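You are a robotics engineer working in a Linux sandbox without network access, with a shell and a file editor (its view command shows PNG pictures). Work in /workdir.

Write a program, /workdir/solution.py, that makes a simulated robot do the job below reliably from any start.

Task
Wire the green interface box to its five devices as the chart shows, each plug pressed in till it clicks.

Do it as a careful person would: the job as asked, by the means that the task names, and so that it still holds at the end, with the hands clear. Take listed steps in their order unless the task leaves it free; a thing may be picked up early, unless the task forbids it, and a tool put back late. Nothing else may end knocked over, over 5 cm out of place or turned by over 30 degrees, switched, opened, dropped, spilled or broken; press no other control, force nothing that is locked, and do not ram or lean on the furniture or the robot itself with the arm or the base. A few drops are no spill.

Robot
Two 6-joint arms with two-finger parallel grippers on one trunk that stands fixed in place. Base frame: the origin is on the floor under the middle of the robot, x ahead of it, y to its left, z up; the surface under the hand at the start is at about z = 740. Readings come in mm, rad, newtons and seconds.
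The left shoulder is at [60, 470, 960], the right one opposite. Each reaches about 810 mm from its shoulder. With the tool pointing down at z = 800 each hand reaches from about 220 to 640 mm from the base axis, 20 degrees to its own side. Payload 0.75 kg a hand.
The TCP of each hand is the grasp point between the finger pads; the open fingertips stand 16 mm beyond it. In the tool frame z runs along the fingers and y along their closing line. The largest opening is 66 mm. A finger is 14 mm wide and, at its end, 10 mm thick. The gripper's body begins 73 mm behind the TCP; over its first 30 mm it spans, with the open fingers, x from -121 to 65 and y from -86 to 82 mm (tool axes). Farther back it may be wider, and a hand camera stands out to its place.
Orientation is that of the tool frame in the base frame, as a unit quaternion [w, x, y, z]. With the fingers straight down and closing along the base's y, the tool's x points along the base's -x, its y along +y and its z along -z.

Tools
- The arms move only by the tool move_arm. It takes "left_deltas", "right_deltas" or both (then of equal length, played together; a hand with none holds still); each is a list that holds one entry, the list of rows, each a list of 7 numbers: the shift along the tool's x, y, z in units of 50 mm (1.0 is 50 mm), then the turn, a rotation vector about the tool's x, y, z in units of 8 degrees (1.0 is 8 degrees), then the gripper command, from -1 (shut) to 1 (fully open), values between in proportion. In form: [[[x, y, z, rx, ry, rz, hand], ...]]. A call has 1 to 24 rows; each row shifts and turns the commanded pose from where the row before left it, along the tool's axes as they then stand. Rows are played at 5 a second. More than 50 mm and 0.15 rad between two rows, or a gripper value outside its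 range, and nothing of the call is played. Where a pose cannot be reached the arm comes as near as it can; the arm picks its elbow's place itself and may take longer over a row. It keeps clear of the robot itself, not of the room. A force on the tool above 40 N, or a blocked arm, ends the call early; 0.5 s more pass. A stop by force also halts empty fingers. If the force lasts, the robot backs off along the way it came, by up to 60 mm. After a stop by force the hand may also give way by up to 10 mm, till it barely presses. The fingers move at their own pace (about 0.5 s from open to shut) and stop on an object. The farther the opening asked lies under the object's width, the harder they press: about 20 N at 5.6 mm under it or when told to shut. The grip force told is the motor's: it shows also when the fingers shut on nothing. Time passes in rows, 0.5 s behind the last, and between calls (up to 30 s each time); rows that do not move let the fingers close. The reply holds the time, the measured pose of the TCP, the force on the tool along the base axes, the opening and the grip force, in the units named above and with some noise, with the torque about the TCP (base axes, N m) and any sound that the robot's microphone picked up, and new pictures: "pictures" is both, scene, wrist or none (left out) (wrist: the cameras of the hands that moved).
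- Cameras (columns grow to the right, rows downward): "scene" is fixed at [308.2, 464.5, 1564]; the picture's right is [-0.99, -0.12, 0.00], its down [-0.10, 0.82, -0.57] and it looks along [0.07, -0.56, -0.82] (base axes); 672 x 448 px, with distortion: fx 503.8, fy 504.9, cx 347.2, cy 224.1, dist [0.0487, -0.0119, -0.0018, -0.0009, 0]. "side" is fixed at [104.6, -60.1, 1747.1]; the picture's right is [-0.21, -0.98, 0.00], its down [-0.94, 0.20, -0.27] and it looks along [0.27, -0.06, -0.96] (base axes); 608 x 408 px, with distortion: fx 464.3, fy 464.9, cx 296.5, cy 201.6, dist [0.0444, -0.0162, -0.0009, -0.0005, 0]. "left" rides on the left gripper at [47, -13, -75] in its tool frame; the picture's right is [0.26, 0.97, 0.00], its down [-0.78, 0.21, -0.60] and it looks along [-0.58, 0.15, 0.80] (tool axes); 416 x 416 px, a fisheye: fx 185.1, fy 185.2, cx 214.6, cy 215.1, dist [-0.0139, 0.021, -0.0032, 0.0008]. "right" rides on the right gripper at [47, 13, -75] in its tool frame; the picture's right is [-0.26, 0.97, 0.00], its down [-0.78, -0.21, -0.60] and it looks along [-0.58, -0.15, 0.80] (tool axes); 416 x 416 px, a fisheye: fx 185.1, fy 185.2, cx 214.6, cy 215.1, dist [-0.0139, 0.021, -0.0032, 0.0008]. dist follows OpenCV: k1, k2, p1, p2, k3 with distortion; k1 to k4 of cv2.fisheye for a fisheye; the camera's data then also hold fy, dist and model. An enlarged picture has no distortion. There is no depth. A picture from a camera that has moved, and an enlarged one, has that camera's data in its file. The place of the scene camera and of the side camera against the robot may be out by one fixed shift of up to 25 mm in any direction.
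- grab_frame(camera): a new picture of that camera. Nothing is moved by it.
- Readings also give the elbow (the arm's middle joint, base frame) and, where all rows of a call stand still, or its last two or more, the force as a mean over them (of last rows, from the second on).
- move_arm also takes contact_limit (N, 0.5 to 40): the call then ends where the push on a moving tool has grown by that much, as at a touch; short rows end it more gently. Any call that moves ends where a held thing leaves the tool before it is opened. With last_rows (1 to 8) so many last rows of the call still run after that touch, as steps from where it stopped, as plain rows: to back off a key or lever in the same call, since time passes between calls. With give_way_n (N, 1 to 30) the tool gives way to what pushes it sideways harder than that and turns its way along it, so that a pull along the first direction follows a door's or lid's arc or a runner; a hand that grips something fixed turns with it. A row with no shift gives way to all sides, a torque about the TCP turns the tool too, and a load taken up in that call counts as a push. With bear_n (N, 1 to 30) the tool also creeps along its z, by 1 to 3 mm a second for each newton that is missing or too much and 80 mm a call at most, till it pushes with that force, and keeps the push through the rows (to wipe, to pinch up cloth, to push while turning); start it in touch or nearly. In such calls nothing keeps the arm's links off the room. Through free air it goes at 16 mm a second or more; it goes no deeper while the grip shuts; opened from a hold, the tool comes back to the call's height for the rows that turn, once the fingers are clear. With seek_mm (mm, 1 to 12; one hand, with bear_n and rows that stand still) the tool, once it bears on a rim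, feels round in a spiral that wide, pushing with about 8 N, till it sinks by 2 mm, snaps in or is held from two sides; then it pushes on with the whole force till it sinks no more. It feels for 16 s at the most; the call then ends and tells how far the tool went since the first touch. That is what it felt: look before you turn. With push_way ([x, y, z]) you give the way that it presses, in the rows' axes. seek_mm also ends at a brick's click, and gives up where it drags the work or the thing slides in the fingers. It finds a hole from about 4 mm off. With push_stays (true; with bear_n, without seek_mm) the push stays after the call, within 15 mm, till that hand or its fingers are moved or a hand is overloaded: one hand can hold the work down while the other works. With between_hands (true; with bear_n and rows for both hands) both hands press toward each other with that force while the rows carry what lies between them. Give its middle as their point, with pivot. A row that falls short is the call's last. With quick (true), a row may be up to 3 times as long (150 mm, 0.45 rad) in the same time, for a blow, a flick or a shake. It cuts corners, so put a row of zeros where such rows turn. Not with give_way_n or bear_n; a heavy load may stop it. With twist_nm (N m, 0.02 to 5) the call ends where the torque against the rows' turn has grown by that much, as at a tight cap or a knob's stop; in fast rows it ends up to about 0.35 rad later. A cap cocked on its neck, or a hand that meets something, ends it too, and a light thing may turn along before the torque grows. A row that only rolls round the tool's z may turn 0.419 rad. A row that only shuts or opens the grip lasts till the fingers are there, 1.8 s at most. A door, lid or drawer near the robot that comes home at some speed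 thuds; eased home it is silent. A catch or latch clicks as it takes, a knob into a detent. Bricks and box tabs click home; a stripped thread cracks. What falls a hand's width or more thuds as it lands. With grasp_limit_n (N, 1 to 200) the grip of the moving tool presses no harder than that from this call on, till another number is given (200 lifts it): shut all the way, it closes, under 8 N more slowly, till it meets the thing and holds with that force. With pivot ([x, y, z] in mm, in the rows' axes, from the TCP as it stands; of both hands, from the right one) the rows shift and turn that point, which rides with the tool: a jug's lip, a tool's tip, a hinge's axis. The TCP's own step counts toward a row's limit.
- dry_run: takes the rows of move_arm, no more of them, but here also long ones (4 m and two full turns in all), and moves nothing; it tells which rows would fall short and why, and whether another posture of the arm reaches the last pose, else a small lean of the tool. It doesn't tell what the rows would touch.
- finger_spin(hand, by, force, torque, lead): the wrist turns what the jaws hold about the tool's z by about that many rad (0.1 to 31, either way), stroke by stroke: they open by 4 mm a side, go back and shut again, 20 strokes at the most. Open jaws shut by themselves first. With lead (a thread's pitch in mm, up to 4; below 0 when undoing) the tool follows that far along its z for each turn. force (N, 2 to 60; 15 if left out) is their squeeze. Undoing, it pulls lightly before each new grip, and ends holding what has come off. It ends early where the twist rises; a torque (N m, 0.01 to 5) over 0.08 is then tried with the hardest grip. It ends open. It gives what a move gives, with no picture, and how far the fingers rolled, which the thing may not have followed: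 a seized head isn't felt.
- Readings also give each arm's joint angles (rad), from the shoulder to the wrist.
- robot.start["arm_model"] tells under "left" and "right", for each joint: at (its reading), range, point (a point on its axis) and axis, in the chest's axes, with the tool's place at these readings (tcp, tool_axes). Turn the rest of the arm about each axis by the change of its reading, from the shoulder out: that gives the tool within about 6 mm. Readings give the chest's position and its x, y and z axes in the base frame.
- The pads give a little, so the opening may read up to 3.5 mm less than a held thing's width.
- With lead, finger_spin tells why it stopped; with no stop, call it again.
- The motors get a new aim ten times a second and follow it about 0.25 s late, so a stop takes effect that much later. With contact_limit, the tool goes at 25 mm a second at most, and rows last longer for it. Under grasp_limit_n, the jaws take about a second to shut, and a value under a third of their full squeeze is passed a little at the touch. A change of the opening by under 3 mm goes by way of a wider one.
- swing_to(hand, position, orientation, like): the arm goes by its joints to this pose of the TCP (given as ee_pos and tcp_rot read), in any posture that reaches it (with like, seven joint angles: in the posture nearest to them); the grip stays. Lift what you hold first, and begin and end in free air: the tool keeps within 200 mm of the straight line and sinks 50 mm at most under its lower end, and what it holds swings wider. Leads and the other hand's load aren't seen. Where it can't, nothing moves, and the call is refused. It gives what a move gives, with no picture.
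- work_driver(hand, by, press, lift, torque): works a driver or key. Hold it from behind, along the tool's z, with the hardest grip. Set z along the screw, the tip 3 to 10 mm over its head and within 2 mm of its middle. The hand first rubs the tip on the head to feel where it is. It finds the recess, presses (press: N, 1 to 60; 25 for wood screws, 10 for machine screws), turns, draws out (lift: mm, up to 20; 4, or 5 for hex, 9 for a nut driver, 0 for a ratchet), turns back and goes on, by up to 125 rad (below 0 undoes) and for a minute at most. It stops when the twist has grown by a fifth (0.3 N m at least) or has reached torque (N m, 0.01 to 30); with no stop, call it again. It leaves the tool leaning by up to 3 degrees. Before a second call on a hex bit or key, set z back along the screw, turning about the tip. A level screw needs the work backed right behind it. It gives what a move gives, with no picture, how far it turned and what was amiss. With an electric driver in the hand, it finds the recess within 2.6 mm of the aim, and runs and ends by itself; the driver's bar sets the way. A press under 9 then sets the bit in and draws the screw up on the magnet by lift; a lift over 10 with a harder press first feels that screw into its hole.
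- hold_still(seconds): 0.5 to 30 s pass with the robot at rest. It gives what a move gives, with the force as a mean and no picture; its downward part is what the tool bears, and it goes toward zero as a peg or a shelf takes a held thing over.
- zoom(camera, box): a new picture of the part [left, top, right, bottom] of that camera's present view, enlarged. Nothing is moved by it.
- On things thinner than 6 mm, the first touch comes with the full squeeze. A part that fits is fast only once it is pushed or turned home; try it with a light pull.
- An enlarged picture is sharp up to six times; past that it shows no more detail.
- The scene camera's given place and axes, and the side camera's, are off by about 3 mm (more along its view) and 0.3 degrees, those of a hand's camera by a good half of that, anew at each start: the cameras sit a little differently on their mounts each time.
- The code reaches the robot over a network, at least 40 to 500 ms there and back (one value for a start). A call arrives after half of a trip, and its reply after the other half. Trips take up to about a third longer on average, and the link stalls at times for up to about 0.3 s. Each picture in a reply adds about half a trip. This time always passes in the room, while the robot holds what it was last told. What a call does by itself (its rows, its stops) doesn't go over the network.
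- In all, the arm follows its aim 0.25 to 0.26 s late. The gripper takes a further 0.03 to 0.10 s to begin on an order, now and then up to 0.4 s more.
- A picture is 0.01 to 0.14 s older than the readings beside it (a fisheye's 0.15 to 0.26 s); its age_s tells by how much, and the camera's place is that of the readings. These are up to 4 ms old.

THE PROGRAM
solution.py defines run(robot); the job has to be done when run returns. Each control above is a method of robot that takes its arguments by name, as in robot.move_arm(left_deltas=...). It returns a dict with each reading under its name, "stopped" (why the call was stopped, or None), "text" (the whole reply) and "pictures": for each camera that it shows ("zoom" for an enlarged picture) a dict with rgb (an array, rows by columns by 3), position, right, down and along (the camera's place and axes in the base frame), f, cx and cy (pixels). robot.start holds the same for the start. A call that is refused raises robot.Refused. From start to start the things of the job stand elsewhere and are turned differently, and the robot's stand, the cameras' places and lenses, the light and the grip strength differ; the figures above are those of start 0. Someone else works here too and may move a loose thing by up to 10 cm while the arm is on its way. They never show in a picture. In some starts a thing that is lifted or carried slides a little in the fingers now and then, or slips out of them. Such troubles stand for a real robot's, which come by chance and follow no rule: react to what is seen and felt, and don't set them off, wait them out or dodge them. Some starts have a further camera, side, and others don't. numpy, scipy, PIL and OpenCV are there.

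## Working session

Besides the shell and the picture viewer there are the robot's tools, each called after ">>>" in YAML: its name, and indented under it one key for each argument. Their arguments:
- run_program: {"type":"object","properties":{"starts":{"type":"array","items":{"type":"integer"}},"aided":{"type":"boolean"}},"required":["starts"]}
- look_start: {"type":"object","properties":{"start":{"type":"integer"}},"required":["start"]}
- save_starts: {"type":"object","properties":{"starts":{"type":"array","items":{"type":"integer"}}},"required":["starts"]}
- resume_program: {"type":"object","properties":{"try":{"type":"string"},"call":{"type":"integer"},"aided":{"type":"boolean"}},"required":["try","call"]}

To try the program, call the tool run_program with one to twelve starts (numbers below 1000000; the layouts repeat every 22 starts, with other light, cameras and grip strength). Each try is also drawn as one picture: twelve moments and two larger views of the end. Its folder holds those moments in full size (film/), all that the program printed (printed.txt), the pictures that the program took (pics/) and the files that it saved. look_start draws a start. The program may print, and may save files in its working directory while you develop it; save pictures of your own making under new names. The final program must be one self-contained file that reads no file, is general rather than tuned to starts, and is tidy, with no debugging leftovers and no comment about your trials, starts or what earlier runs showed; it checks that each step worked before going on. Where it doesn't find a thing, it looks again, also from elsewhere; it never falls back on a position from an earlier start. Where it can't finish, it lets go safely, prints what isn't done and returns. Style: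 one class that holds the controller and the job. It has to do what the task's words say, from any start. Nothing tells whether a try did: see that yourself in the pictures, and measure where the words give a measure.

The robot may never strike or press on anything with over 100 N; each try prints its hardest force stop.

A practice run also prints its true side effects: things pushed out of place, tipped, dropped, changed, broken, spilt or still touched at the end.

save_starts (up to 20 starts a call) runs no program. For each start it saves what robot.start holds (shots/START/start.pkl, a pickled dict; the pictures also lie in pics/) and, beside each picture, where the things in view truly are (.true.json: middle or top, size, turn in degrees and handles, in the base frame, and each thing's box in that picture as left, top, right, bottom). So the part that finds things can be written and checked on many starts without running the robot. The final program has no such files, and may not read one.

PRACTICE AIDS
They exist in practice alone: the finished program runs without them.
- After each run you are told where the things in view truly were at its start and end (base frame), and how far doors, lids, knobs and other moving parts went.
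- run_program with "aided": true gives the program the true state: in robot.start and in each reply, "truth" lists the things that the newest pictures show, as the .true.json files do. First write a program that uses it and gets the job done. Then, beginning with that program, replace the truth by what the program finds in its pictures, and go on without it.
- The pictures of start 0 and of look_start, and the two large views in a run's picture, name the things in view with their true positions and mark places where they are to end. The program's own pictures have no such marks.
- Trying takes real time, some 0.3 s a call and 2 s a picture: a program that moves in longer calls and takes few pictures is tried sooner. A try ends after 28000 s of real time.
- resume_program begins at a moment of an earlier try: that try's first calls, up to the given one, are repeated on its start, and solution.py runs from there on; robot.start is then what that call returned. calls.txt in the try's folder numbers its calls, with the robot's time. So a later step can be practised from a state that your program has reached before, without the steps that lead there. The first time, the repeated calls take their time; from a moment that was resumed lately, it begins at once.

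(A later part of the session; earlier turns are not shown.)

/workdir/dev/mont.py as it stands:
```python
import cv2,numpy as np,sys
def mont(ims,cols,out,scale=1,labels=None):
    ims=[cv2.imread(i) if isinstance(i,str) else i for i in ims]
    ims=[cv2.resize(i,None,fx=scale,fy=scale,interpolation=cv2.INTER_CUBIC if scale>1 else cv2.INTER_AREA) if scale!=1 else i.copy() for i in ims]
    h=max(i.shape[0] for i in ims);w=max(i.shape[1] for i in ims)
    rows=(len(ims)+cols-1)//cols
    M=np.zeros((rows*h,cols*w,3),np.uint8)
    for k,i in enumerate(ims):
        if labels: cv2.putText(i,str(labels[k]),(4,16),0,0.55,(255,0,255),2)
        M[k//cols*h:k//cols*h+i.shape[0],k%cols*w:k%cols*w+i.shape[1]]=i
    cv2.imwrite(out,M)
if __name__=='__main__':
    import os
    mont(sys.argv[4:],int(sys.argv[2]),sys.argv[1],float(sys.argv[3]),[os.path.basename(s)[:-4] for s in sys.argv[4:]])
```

View /workdir/runs/004_start0/film.png

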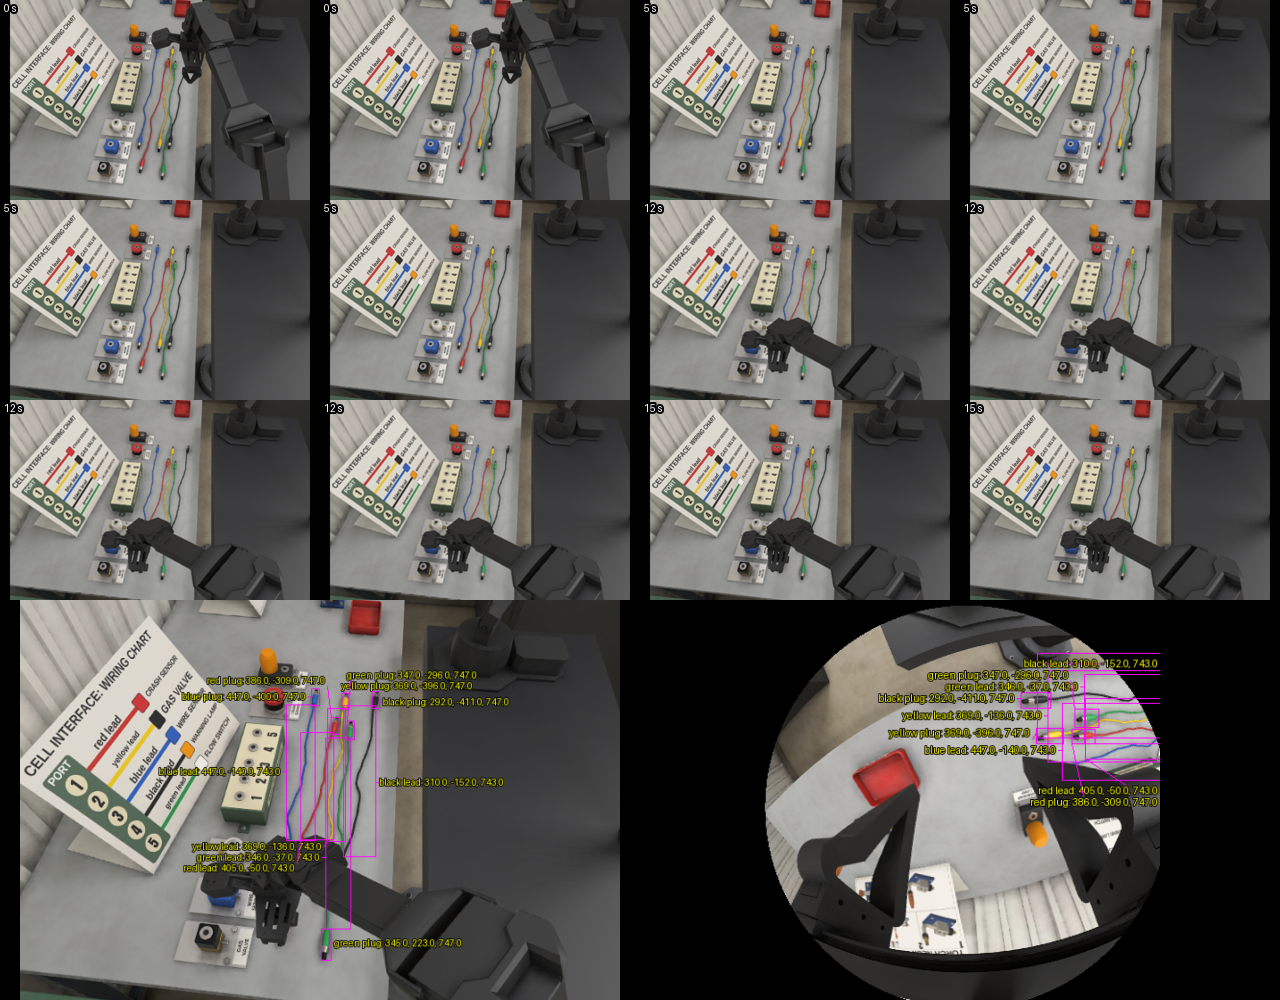

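```bash
cd /workdir; cat > dev/base.py <<'E'
import numpy as np, pickle, time, cv2
from scipy.spatial.transform import Rotation as Rot
UP=np.array([0,0,1.])
def unit(v): v=np.asarray(v,float); return v/np.linalg.norm(v)
def rotv(v): return Rot.from_rotvec(v).as_matrix()
def logr(R): return Rot.from_matrix(R).as_rotvec()
def Rz(a): return rotv([0,0,a])
def Ry(a): return rotv([0,a,0])
def pose(R,p):
    T=np.eye(4);T[:3,:3]=R;T[:3,3]=p;return T
inv=np.linalg.inv
def q2R(q): return Rot.from_quat(np.r_[q[1:],q[0]]).as_matrix()
def R2q(R): q=Rot.from_matrix(R).as_quat(); return [float(q[3]),*map(float,q[:3])]
SIDE={'left':-1,'right':1}
def fk(h,q):
    s=SIDE[h]; A=Rz(s*q[0]); sh=np.array([60,-470*s,960.])
    el=sh+A@Ry(q[1])@[60,0,300.]; F=A@Ry(q[1]+q[3]); w=el+F@[0,0,300.]
    R=F@Rz(s*q[4])@Ry(q[5])@Rz(s*q[6]); return pose(R,w+R@[0,0,199.7])
def ik(h,T):
    s=SIDE[h]; w=T[:3,3]-199.7*T[:3,2]-[60,-470*s,960.]
    D=np.linalg.norm(w); a=np.hypot(60,300);o=np.arctan2(60,300)
    if D>a+300: return []
    q1=np.arctan2(w[1],w[0]); e=np.arccos((D*D-a*a-300**2)/(2*a*300))
    u=np.arctan2(np.hypot(*w[:2]),w[2])-np.arctan2(300*np.sin(e),a+300*np.cos(e))
    M=(Rz(q1)@Ry(u+e)).T@T[:3,:3]; out=[]
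    for f in (1,-1):
        out.append(np.array([s*q1,u-o,0,e+o,s*np.arctan2(f*M[1,2],f*M[0,2]),f*np.arccos(M[2,2]),s*np.arctan2(f*M[2,1],-f*M[2,0])]))
    return out
def grasp_R(d,a):
    d=unit([d[0],d[1],0]); z=-UP*np.cos(a)+d*np.sin(a); x=d*np.cos(a)+UP*np.sin(a)
    return np.c_[x,np.cross(z,x),z]
def insert_R(yaw,a):
    f=np.array([np.cos(yaw),np.sin(yaw),0]); z=f*np.cos(a)-UP*np.sin(a); x=-UP*np.cos(a)-f*np.sin(a)
    return np.c_[x,np.cross(z,x),z]
def Tof(r,h): return pose(q2R(r[h+'_tcp_rot']),r[h+'_ee_pos'])
class B:
    def __init__(s,robot):
        s.robot=robot; s.r=robot.start; s.log=[]; s.cmd={h:s.T(h) for h in SIDE}; s.grip={h:1. for h in SIDE}; s.n=0
    def T(s,h): return Tof(s.r,h)
    def call(s,name,**k):
        r=getattr(s.robot,name)(**k); s.n+=1
        if 'left_ee_pos' in r: s.r=r
        s.log.append(dict(n=s.n,name=name,k=k,r={a:b for a,b in r.items()},state={a:b for a,b in s.r.items() if a not in('pictures','truth')},cmd={h:s.cmd[h].copy() for h in SIDE}))
        return r
    def show(s,h,tag=''):
        r=s.r;E=inv(s.cmd[h])@s.T(h)
        extra=[l for l in r['text'].split('\n') if not l.startswith(('left','right','chest','clock'))]
        print(s.n,tag,'p',r[h+'_ee_pos'],'err',(s.T(h)[:3,3]-s.cmd[h][:3,3]).round(1),np.degrees(logr(E[:3,:3])).round(1),'F',r[h+'_contact_force'],'w',r[h+'_gripper_width'],r[h+'_finger_force'],r['stopped'] or '',*extra)
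    def swing(s,h,T,like=None):
        s.cmd[h]=T.copy()
        k=dict(like=list(map(float,like))) if like is not None else {}
        return s.call('swing_to',hand=h,position=T[:3,3].tolist(),orientation=R2q(T[:3,:3]),**k)
    def move(s,h,T,step=30,turn=0.12,grip=None,rest=0,**k):
        if grip is not None: s.grip[h]=grip
        A=s.cmd[h]; w=logr(A[:3,:3].T@T[:3,:3]); d=T[:3,3]-A[:3,3]
        n=int(max(1,np.ceil(np.linalg.norm(d)/step),np.ceil(np.linalg.norm(w)/turn)))
        rows=[]
        for i in range(n):
            R=A[:3,:3]@rotv(w*i/n)
            rows.append([*map(float,R.T@d/n/50),*map(float,np.degrees(w/n)/8),s.grip[h]])
        rows+=[[0,0,0,0,0,0,s.grip[h]]]*rest
        s.cmd[h]=T.copy()
        for i in range(0,len(rows),24):
            r=s.call('move_arm',**{h+'_deltas':[rows[i:i+24]]},**k)
            if r['stopped']: break
        return r
    def shift(s,h,d,**k): return s.move(h,pose(np.eye(3),d)@s.cmd[h],**k)
    def settle(s,h,T,n=3,tol=1):
        for i in range(n):
            M=s.T(h); d=T[:3,3]-M[:3,3]
            if np.linalg.norm(d)<tol: break
            C=s.cmd[h]; s.move(h,pose(T[:3,:3]@M[:3,:3].T@C[:3,:3],C[:3,3]+d)); s.show(h,'settle')
    def zoom(s,cam,c,half): return s.call('zoom',camera=cam,box=[c[0]-half,c[1]-half,c[0]+half,c[1]+half])['pictures']['zoom']
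    def save(s): pickle.dump(s.log,open('log.pkl','wb'))
def project(c,P):
    P=np.asarray(P,float)-c['position']; x,y,z=P@c['right'],P@c['down'],P@c['along']
    if c.get('model')=='fisheye':
        r=np.hypot(x,y)+1e-9;t=np.arctan2(r,z);k=c['dist'];td=t*(1+k[0]*t**2+k[1]*t**4+k[2]*t**6+k[3]*t**8);x,y=x*td/r,y*td/r
    else:
        x,y=x/z,y/z
        if 'dist' in c:
            k=c['dist'];r2=x*x+y*y;g=1+k[0]*r2+k[1]*r2*r2+k[4]*r2**3
            x,y=x*g+2*k[2]*x*y+k[3]*(r2+2*x*x),y*g+k[2]*(r2+2*y*y)+2*k[3]*x*y
    return np.stack([c['cx']+c['f']*x,c['cy']+c.get('fy',c['f'])*y],-1)
E
cat > solution.py <<'E'
import sys; sys.path.insert(0,'/workdir/dev')
from base import *
def run(robot):
    b=B(robot); h='left'
    print((fk(h,b.r['left_joint angles'])-b.T(h)).round(2)[:3,3],(fk('right',b.r['right_joint angles'])-b.T('right')).round(2)[:3,3])
    b.swing('right',pose(q2R([0,0,1,0]),[300,-560,1000]))
    a=np.radians(22); R=grasp_R([0,1,0],a); c=np.array([423,200,747.])
    R=grasp_R([0.19,0.98,0],a)
    G=pose(R,c-10*R[:,2])
    b.swing(h,pose(R,G[:3,3]+[0,0,120])); b.show(h)
    for z in (100,60,30):
        T=pose(R,G[:3,3]+[0,0,z]); b.move(h,T,grip=0.); b.show(h); b.settle(h,T)
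        r=b.call('grab_frame',camera=h)
        print(project(r['pictures'][h],[423,208,747]))
    b.zoom(h,(215,150),70)
    sc=robot.start['pictures']
    for cam in ('scene','side'): b.zoom(cam,project(sc[cam],c+[0,0,40]).round().tolist(),60)
    b.save()
E
```

```text
(no output)
```

>>> run_program:
  starts: [0]

```text
start 0: the program ran to its end; ended at 20 s after 20 calls; force stops 0; side effects: none; picture: runs/005_start0/film.png
truly, at the start (base frame, mm): yellow lead middle [369.0, -136.0, 743.0]; yellow plug middle [369.0, 124.0, 747.0], turned 180.0 degrees; yellow plug middle [369.0, -396.0, 747.0], turned 1.0 degrees; blue lead middle [447.0, -140.0, 743.0]; blue plug middle [447.0, 120.0, 747.0], turned 2.0 degrees; blue plug middle [447.0, -400.0, 747.0], turned 2.0 degrees; green lead middle [346.0, -37.0, 743.0]; green plug middle [345.0, 223.0, 747.0], turned 180.0 degrees; green plug middle [347.0, -296.0, 747.0], turned 9.0 degrees; red lead middle [405.0, -50.0, 743.0]; red plug middle [423.0, 208.0, 747.0], turned 169.0 degrees; red plug middle [386.0, -309.0, 747.0], turned -4.0 degrees; black lead middle [310.0, -152.0, 743.0]; black plug middle [331.0, 107.0, 747.0], turned 176.0 degrees; black plug middle [292.0, -411.0, 747.0], turned -4.0 degrees
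truly, at the end (base frame, mm): yellow lead middle [369.0, -136.0, 743.0]; yellow plug middle [369.0, 124.0, 747.0], turned 180.0 degrees; yellow plug middle [369.0, -396.0, 747.0], turned 1.0 degrees; blue lead middle [447.0, -140.0, 743.0]; blue plug middle [447.0, 120.0, 747.0], turned 2.0 degrees; blue plug middle [447.0, -400.0, 747.0], turned 2.0 degrees; green lead middle [346.0, -37.0, 743.0]; green plug middle [345.0, 223.0, 747.0], turned 180.0 degrees; green plug middle [347.0, -296.0, 747.0], turned 9.0 degrees; red lead middle [405.0, -50.0, 743.0]; red plug middle [423.0, 208.0, 747.0], turned 169.0 degrees; red plug middle [386.0, -309.0, 747.0], turned -4.0 degrees; black lead middle [310.0, -152.0, 743.0]; black plug middle [331.0, 107.0, 747.0], turned 176.0 degrees; black plug middle [292.0, -411.0, 747.0], turned -4.0 degrees; yellow wire guide middle [519.0, 464.0, 764.0], turned -90.0 degrees
[-0.09 -0.26 -0.55] [ 0.32  0.   -0.67]
2  p [418.2, 197.0, 860.7] err [ -4.1   0.7 -15.6] [1.8 0.9 0.1] F [9.1, -10.4, -2.5] w 65.9 0.0 
3  p [418.7, 196.1, 852.9] err [-3.6 -0.2 -3.4] [ 0.5 -0.1  0.7] F [1.5, -2.5, 2.8] w 33.0 0.1 
4 settle p [420.3, 198.6, 852.6] err [-5.6  2.1 -7. ] [1.1 0.3 1. ] F [-7.0, 7.3, 0.8] w 33.0 0.0 
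5 settle p [422.1, 198.0, 854.8] err [-5.8  3.7 -8.5] [1.4 0.8 0.9] F [-7.4, 7.8, -0.3] w 33.0 0.1 
6 settle p [423.1, 196.6, 854.7] err [ -4.9   4.  -10.1] [1.3 0.9 0.9] F [-3.9, 4.2, 0.0] w 33.0 0.0 
[205.17759822 171.32843848]
8  p [420.9, 196.8, 813.8] err [-1.4  0.5 -2.5] [0.5 0.2 0.6] F [1.6, -2.0, 3.1] w 33.0 0.0 
9 settle p [421.2, 196.9, 811.7] err [-2.5  1.1 -7. ] [0.8 0.3 0.9] F [3.5, -3.5, 0.0] w 33.0 0.0 
10 settle p [420.8, 198.2, 812.2] err [ -4.    2.9 -11.1] [1.3 0.7 1. ] F [-0.6, 0.2, -1.3] w 33.0 0.1 
11 settle p [420.1, 198.9, 812.6] err [ -6.1   5.5 -14.8] [2.  1.3 0.9] F [-1.4, 1.6, -2.6] w 33.0 0.0 
[211.54005231 177.2292032 ]
13  p [420.9, 196.4, 784.0] err [-1.4  0.1 -2.3] [0.4 0.1 0.4] F [1.6, -1.9, 4.2] w 33.0 0.1 
14 settle p [420.8, 197.4, 782.1] err [-2.9  1.2 -6.4] [0.7 0.2 0.4] F [3.8, -3.8, 0.9] w 33.0 0.0 
15 settle p [419.6, 198.8, 782.4] err [ -5.6   3.6 -10.3] [1.5 0.7 0.3] F [-4.4, 5.8, -0.3] w 33.0 0.0 
16 settle p [421.3, 197.4, 782.7] err [ -6.5   4.7 -13.9] [1.6 1.  0.4] F [-1.7, 0.7, -1.7] w 33.0 0.0 
[212.85477847 176.65222443]
```

```bash
cd /workdir; P=runs/005_start0/pics; python3 dev/mont.py out/a.png 3 1 $P/0{07,12,17}_left.png $P/*zoom.png
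```

```text
[ WARN:0@0.011] global loadsave.cpp:275 findDecoder imread_('runs/005_start0/pics/007_left.png'): can't open/read file: check file path/integrity
[ WARN:0@0.011] global loadsave.cpp:275 findDecoder imread_('runs/005_start0/pics/012_left.png'): can't open/read file: check file path/integrity
[ WARN:0@0.011] global loadsave.cpp:275 findDecoder imread_('runs/005_start0/pics/017_left.png'): can't open/read file: check file path/integrity
Traceback (most recent call last):
  File "/workdir/dev/mont.py", line 14, in <module>
    mont(sys.argv[4:],int(sys.argv[2]),sys.argv[1],float(sys.argv[3]),[os.path.basename(s)[:-4] for s in sys.argv[4:]])
    ~~~~^^^^^^^^^^^^^^^^^^^^^^^^^^^^^^^^^^^^^^^^^^^^^^^^^^^^^^^^^^^^^^^^^^^^^^^^^^^^^^^^^^^^^^^^^^^^^^^^^^^^^^^^^^^^^^^
  File "/workdir/dev/mont.py", line 4, in mont
    ims=[cv2.resize(i,None,fx=scale,fy=scale,interpolation=cv2.INTER_CUBIC if scale>1 else cv2.INTER_AREA) if scale!=1 else i.copy() for i in ims]
                                                                                                                            ^^^^^^
AttributeError: 'NoneType' object has no attribute 'copy'
```

View /workdir/out/a.png

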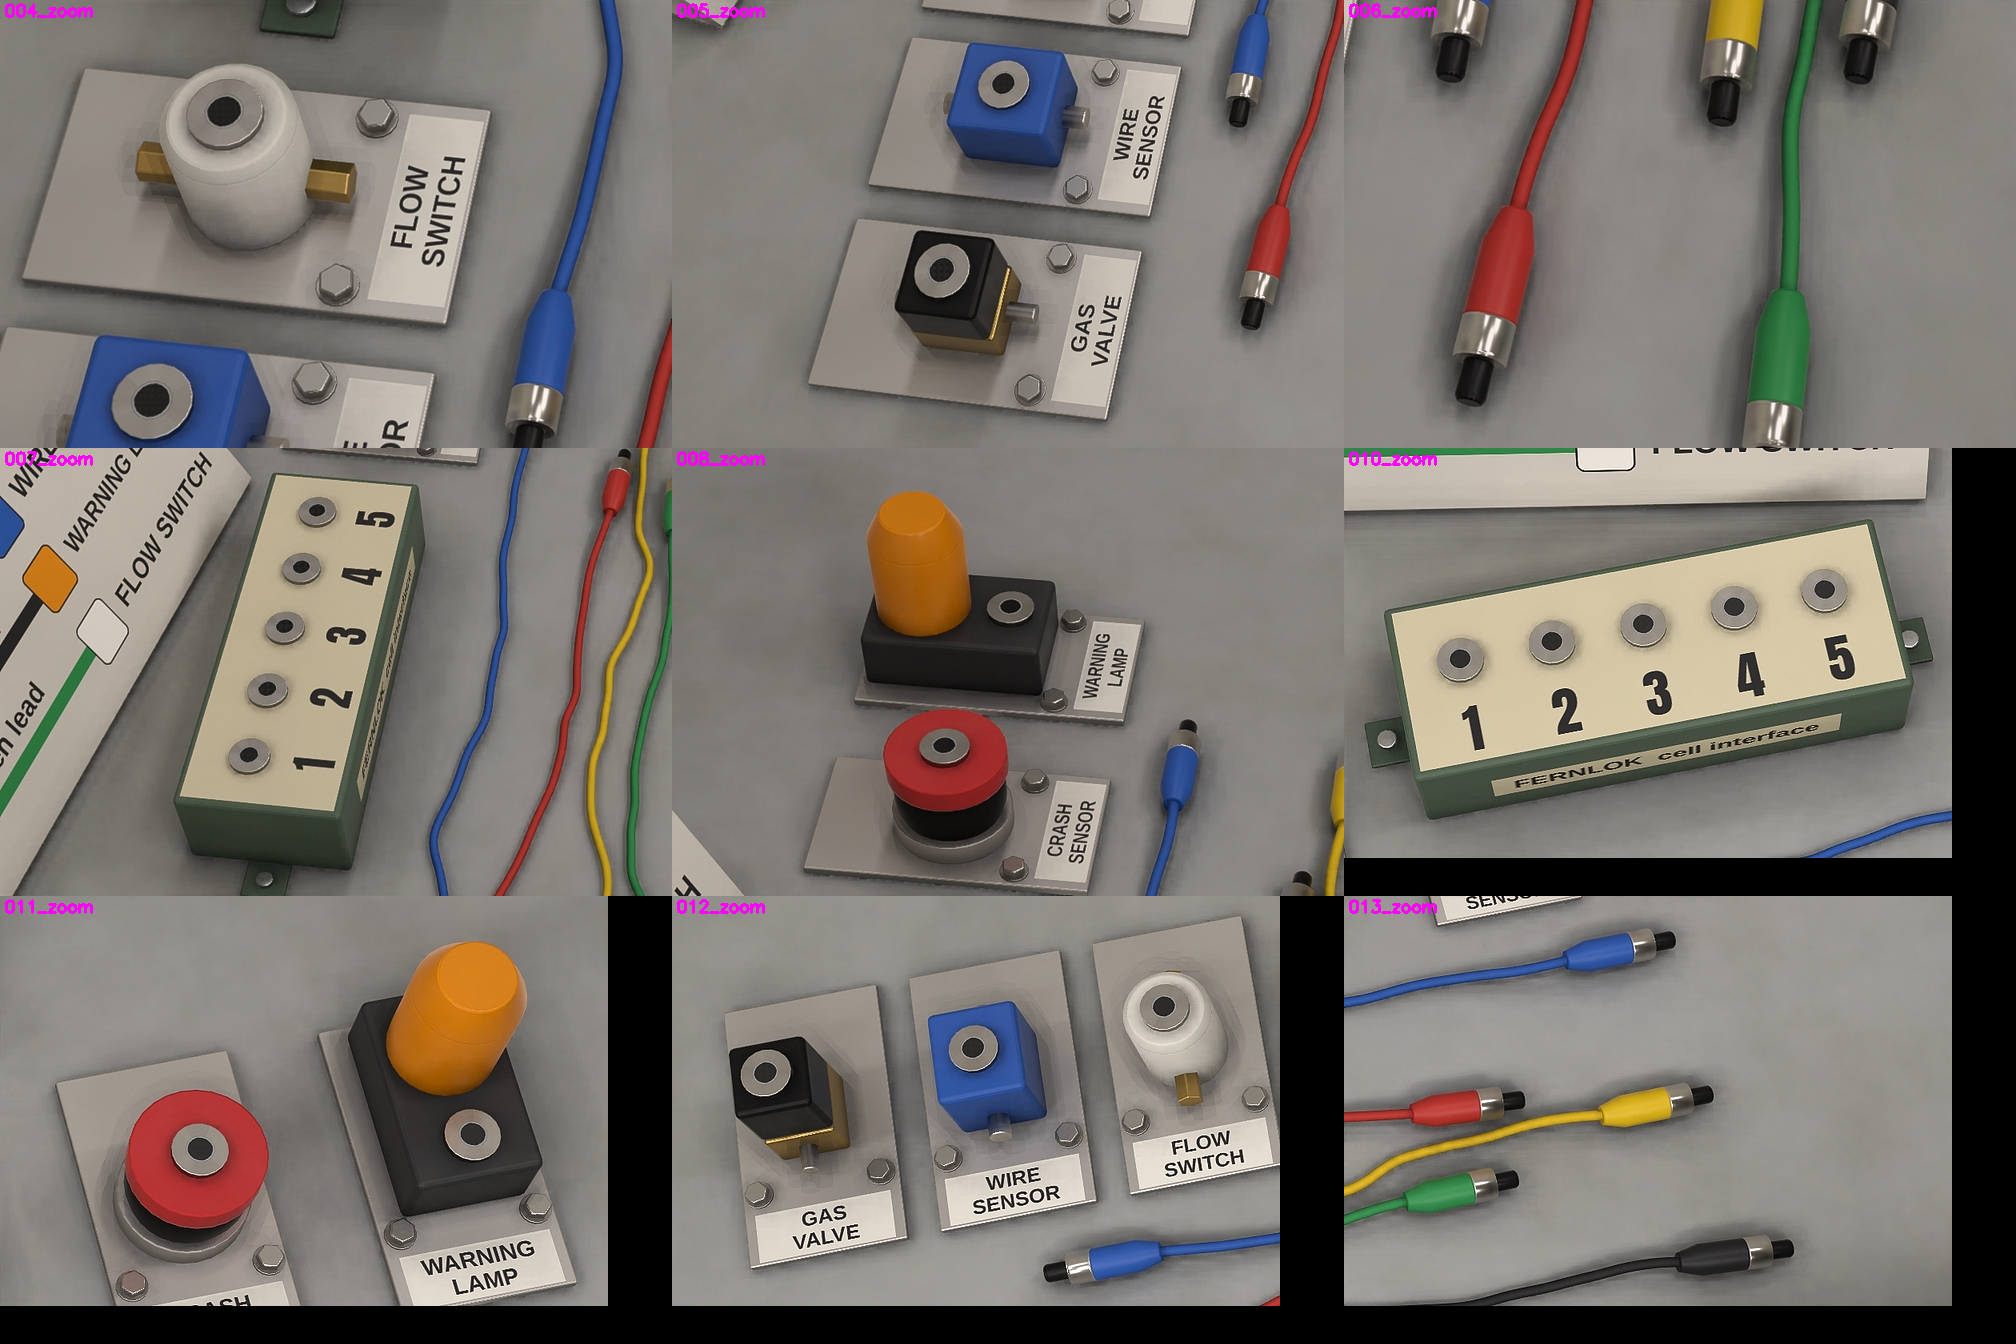

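```bash
cd /workdir; P=runs/005_start0/pics; ls $P/*.png; python3 dev/mont.py out/a.png 3 0.8 $(ls $P/*.png | tail -6)
```

```text
runs/005_start0/pics/000_left.png
runs/005_start0/pics/000_right.png
runs/005_start0/pics/000_scene.png
runs/005_start0/pics/000_side.png
runs/005_start0/pics/008_left.png
runs/005_start0/pics/014_left.png
runs/005_start0/pics/020_left.png
runs/005_start0/pics/021_zoom.png
runs/005_start0/pics/022_zoom.png
runs/005_start0/pics/023_zoom.png
```

View /workdir/out/a.png

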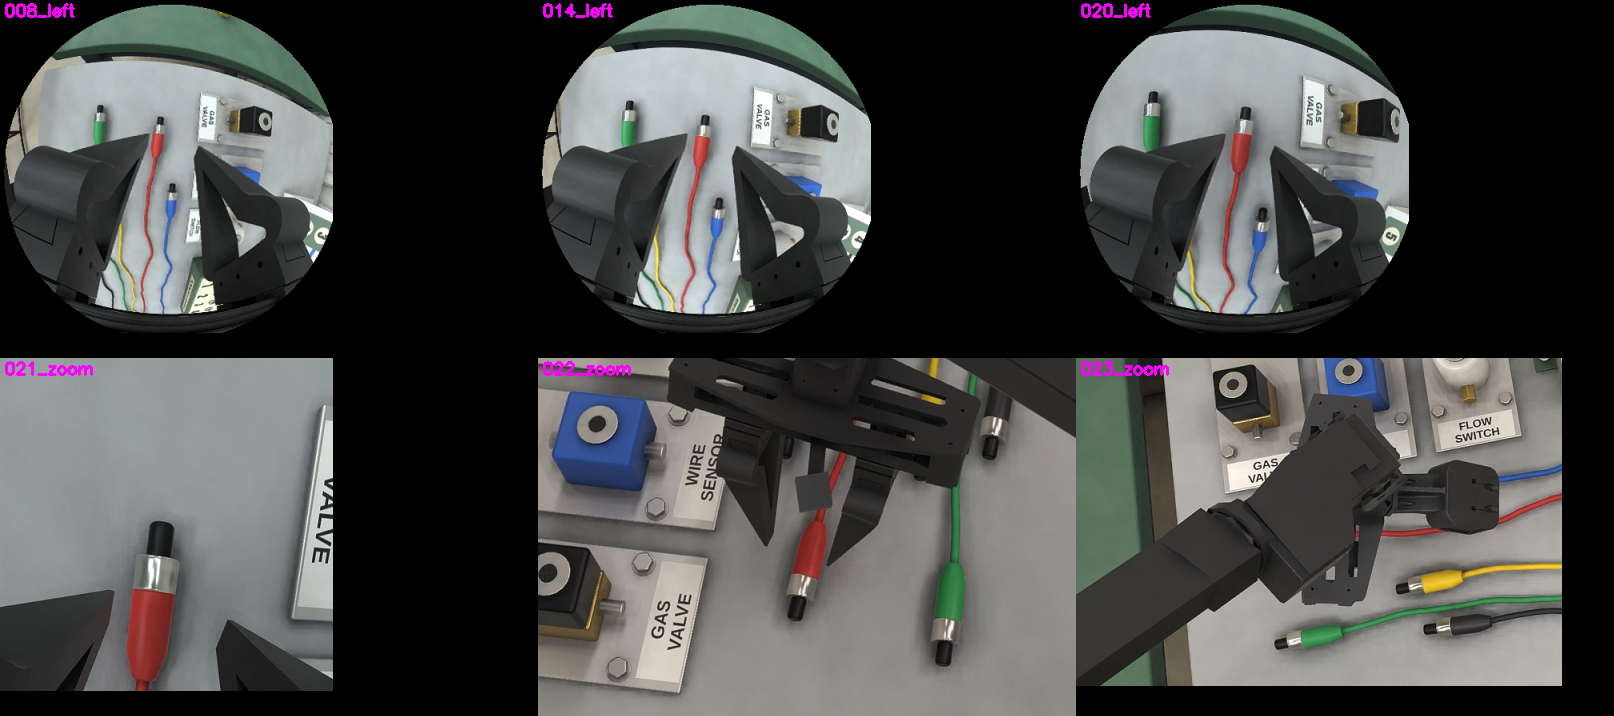

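```bash
cd /workdir; cat >> dev/base.py <<'E'
def resume(b,run,n):
    L=pickle.load(open(f'/workdir/runs/{run}/log.pkl','rb')); e=[l for l in L if l['n']==n][0]
    b.cmd=e['cmd']; b.n=n; b.r=e['state']
    for h in SIDE:
        for l in L:
            if l['n']<=n and h+'_deltas' in l['k'] and l['name']=='move_arm': b.grip[h]=l['k'][h+'_deltas'][0][-1][6]
E
cat > dev/last.py <<'E'
import sys,glob
sys.path.insert(0,'/workdir/dev')
from mont import mont
import os
run=sorted(glob.glob('/workdir/runs/*'))[-1] if len(sys.argv)<5 else glob.glob('/workdir/runs/'+sys.argv[4]+'*')[0]
fs=sorted(glob.glob(run+'/pics/*.png'))[-int(sys.argv[1]):]
import cv2
ims=[cv2.imread(f) for f in fs]; ims=[cv2.resize(i,None,fx=416/max(i.shape[:2]),fy=416/max(i.shape[:2]),interpolation=cv2.INTER_AREA) for i in ims]
mont(ims,int(sys.argv[2]),'/workdir/out/a.png',float(sys.argv[3]),[os.path.basename(s)[:-4] for s in fs]); print(run)
E
cat > solution.py <<'E'
import sys; sys.path.insert(0,'/workdir/dev')
from base import *
def run(robot):
    b=B(robot); h='left'; resume(b,'005_start0',20)
    a=np.radians(22); c=np.array([417,204,747.]); R=grasp_R([0.19,0.98,0],a)
    G=pose(R,c-10*R[:,2])
    b.move(h,pose(R,G[:3,3]+[0,0,15])); b.show(h)
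    for i in range(5):
        b.shift(h,[0,0,-4],rest=2); b.show(h,'down')
    b.zoom(h,(215,170),70)
    b.shift(h,[0,0,0],grip=-1,rest=4); b.show(h,'shut')
    b.zoom(h,(215,170),70)
    b.shift(h,[0,0,100]); b.show(h,'up')
    b.zoom(h,(215,170),70)
    R=insert_R(np.radians(-20),a); S=np.array([555,-40,794.])
    T=pose(R,S+[0,0,35+40]-10*R[:,2]); print(np.round(ik(h,T),2))
    b.move(h,pose(R,T[:3,3]+[-40,0,40])); b.show(h)
    b.move(h,T); b.show(h)
    b.call('grab_frame',camera=h); b.zoom(h,(215,130),70)
    b.call('grab_frame',camera='scene');b.call('grab_frame',camera='side')
    b.zoom('scene',(270,210),60)
    b.save()
E
```

```text
(no output)
```

>>> resume_program:
  try: "005_start0"
  call: 20

```text
start 0: the program ran to its end; ended at 41 s after 18 calls; force stops 0; side effects: if red lead a is still touched; picture: runs/006_start0/film.png
truly, at the start (base frame, mm): yellow lead middle [369.0, -136.0, 743.0]; yellow plug middle [369.0, 124.0, 747.0], turned 180.0 degrees; yellow plug middle [369.0, -396.0, 747.0], turned 1.0 degrees; blue lead middle [447.0, -140.0, 743.0]; blue plug middle [447.0, 120.0, 747.0], turned 2.0 degrees; blue plug middle [447.0, -400.0, 747.0], turned 2.0 degrees; green lead middle [346.0, -37.0, 743.0]; green plug middle [345.0, 223.0, 747.0], turned 180.0 degrees; green plug middle [347.0, -296.0, 747.0], turned 9.0 degrees; red lead middle [405.0, -50.0, 743.0]; red plug middle [423.0, 208.0, 747.0], turned 169.0 degrees; red plug middle [386.0, -309.0, 747.0], turned -4.0 degrees; black lead middle [310.0, -152.0, 743.0]; black plug middle [331.0, 107.0, 747.0], turned 176.0 degrees; black plug middle [292.0, -411.0, 747.0], turned -4.0 degrees
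truly, at the end (base frame, mm): yellow lead middle [367.0, -136.0, 743.0]; yellow plug middle [369.0, 124.0, 748.0], turned 6.0 degrees; yellow plug middle [368.0, -396.0, 748.0], turned 177.0 degrees; blue lead middle [447.0, -140.0, 743.0]; blue plug middle [447.0, 120.0, 747.0], turned 2.0 degrees; blue plug middle [447.0, -400.0, 747.0], turned 2.0 degrees; green lead middle [346.0, -37.0, 743.0]; green plug middle [345.0, 223.0, 747.0], turned 180.0 degrees; green plug middle [347.0, -296.0, 747.0], turned 9.0 degrees; red lead middle [499.0, -165.0, 828.0]; red plug middle [542.0, -47.0, 850.0], turned -8.0 degrees; red plug middle [381.0, -324.0, 748.0], turned -13.0 degrees; black lead middle [310.0, -152.0, 743.0]; black plug middle [331.0, 107.0, 747.0], turned 176.0 degrees; black plug middle [292.0, -411.0, 747.0], turned -4.0 degrees; wiring chart middle [751.0, -99.0, 873.0], turned -100.0 degrees
21  p [416.9, 200.6, 770.4] err [ 0.6  0.3 -0.9] [0.3 0.2 0.4] F [2.0, -2.1, 2.4] w 32.8 0.1 
22 down p [415.4, 201.3, 765.6] err [-0.9  1.  -1.7] [ 0.5 -0.   0.5] F [1.4, -2.2, 3.1] w 32.8 0.0 
23 down p [414.9, 201.5, 761.0] err [-1.4  1.2 -2.3] [ 0.4 -0.1  0.3] F [2.5, -1.9, 2.9] w 32.8 0.0 
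24 down p [414.8, 201.8, 757.7] err [-1.5  1.5 -1.6] [ 0.4 -0.1  0.3] F [0.3, -1.2, 5.2] w 33.0 0.3 
25 down p [414.9, 201.7, 757.7] err [-1.4  1.4  2.4] [ 0.2 -0.1  0.4] F [-2.0, 1.4, 12.0] w 33.3 0.9 
26 down p [415.1, 201.6, 757.6] err [-1.2  1.3  6.3] [0.1 0.3 0.5] F [-8.4, 7.5, 19.2] w 33.8 1.8 
28 shut p [408.5, 201.7, 756.7] err [-7.8  1.4  5.4] [1.2 0.8 0.9] F [-10.5, 6.4, 21.4] w 13.6 20.1 
30 up p [410.0, 203.5, 833.9] err [ -6.3   3.2 -17.4] [2.1 1.2 0.9] F [-2.5, -0.5, -5.7] w 13.5 20.3 
[[ 0.96  0.94  0.    1.12 -1.62  0.56  1.89]
 [ 0.96  0.94  0.    1.12  1.52 -0.56 -1.26]]
32  p [502.8, -31.4, 897.9] err [ -3.5   5.4 -14.8] [-0.3  2.1  0.9] F [-5.9, 10.4, 3.2] w 13.5 19.8 
33  p [541.2, -31.9, 857.8] err [ -5.1   4.9 -14.9] [-0.6  1.9  0.7] F [-9.1, 11.4, 4.8] w 13.5 20.3
```

```bash
cd /workdir; python3 dev/last.py 8 4 1.1
```

```text
/workdir/runs/006_start0
```

View /workdir/out/a.png

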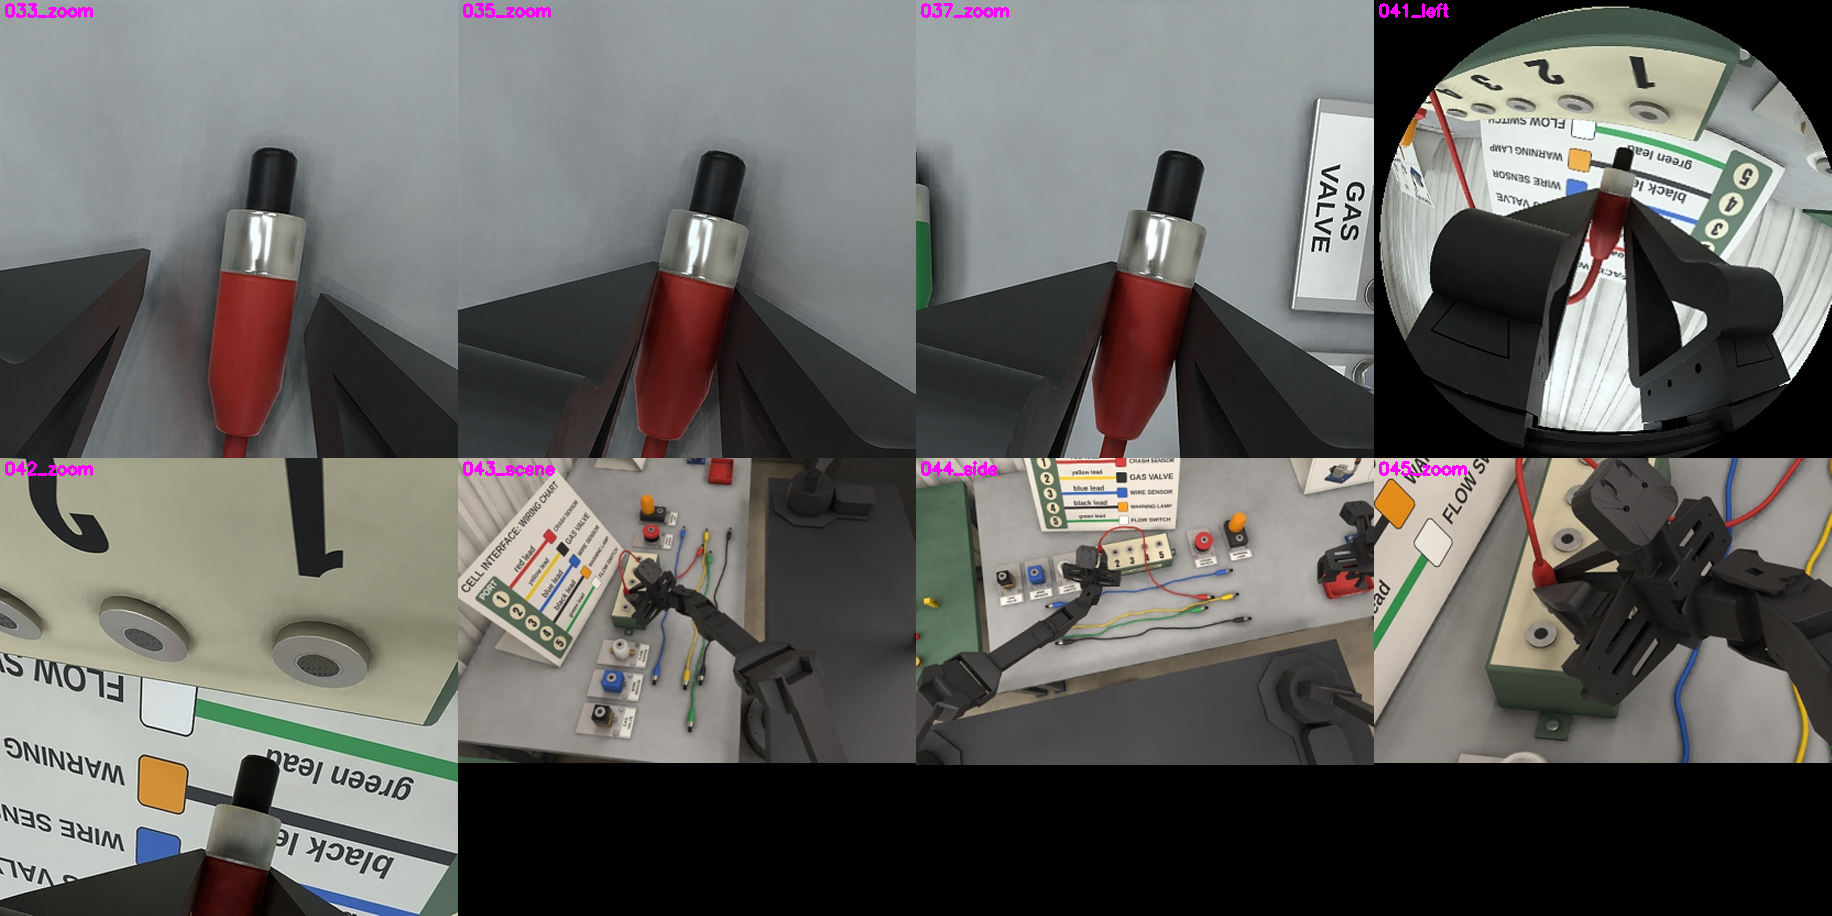

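```bash
cd /workdir; python3 - <<'E'
import cv2,numpy as np
a=cv2.imread('runs/006_start0/pics/037_zoom.png')[120:416,140:300]
b=cv2.imread('runs/006_start0/pics/042_zoom.png')[100:396,80:350]
cv2.imwrite('out/a.png',cv2.resize(np.hstack([a,b]),None,fx=3,fy=3,interpolation=cv2.INTER_CUBIC))
E
cat runs/006_start0/pics/037_zoom.json runs/006_start0/pics/042_zoom.json
```

```text
{"position": [403.9, 218.3, 922.6], "right": [0.9969, 0.0468, 0.0628], "down": [0.0308, -0.9716, 0.2345], "along": [0.072, -0.2319, -0.9701], "f": 448.2, "cx": 206.5, "cy": 346.9, "age_s": 0.202}{"position": [454.8, -14.7, 845.3], "right": [0.2315, 0.9473, -0.2218], "down": [-0.1521, 0.2604, 0.9535], "along": [0.9609, -0.1869, 0.2044], "f": 374.9, "cx": 206.6, "cy": 446.4, "age_s": 0.202}
```

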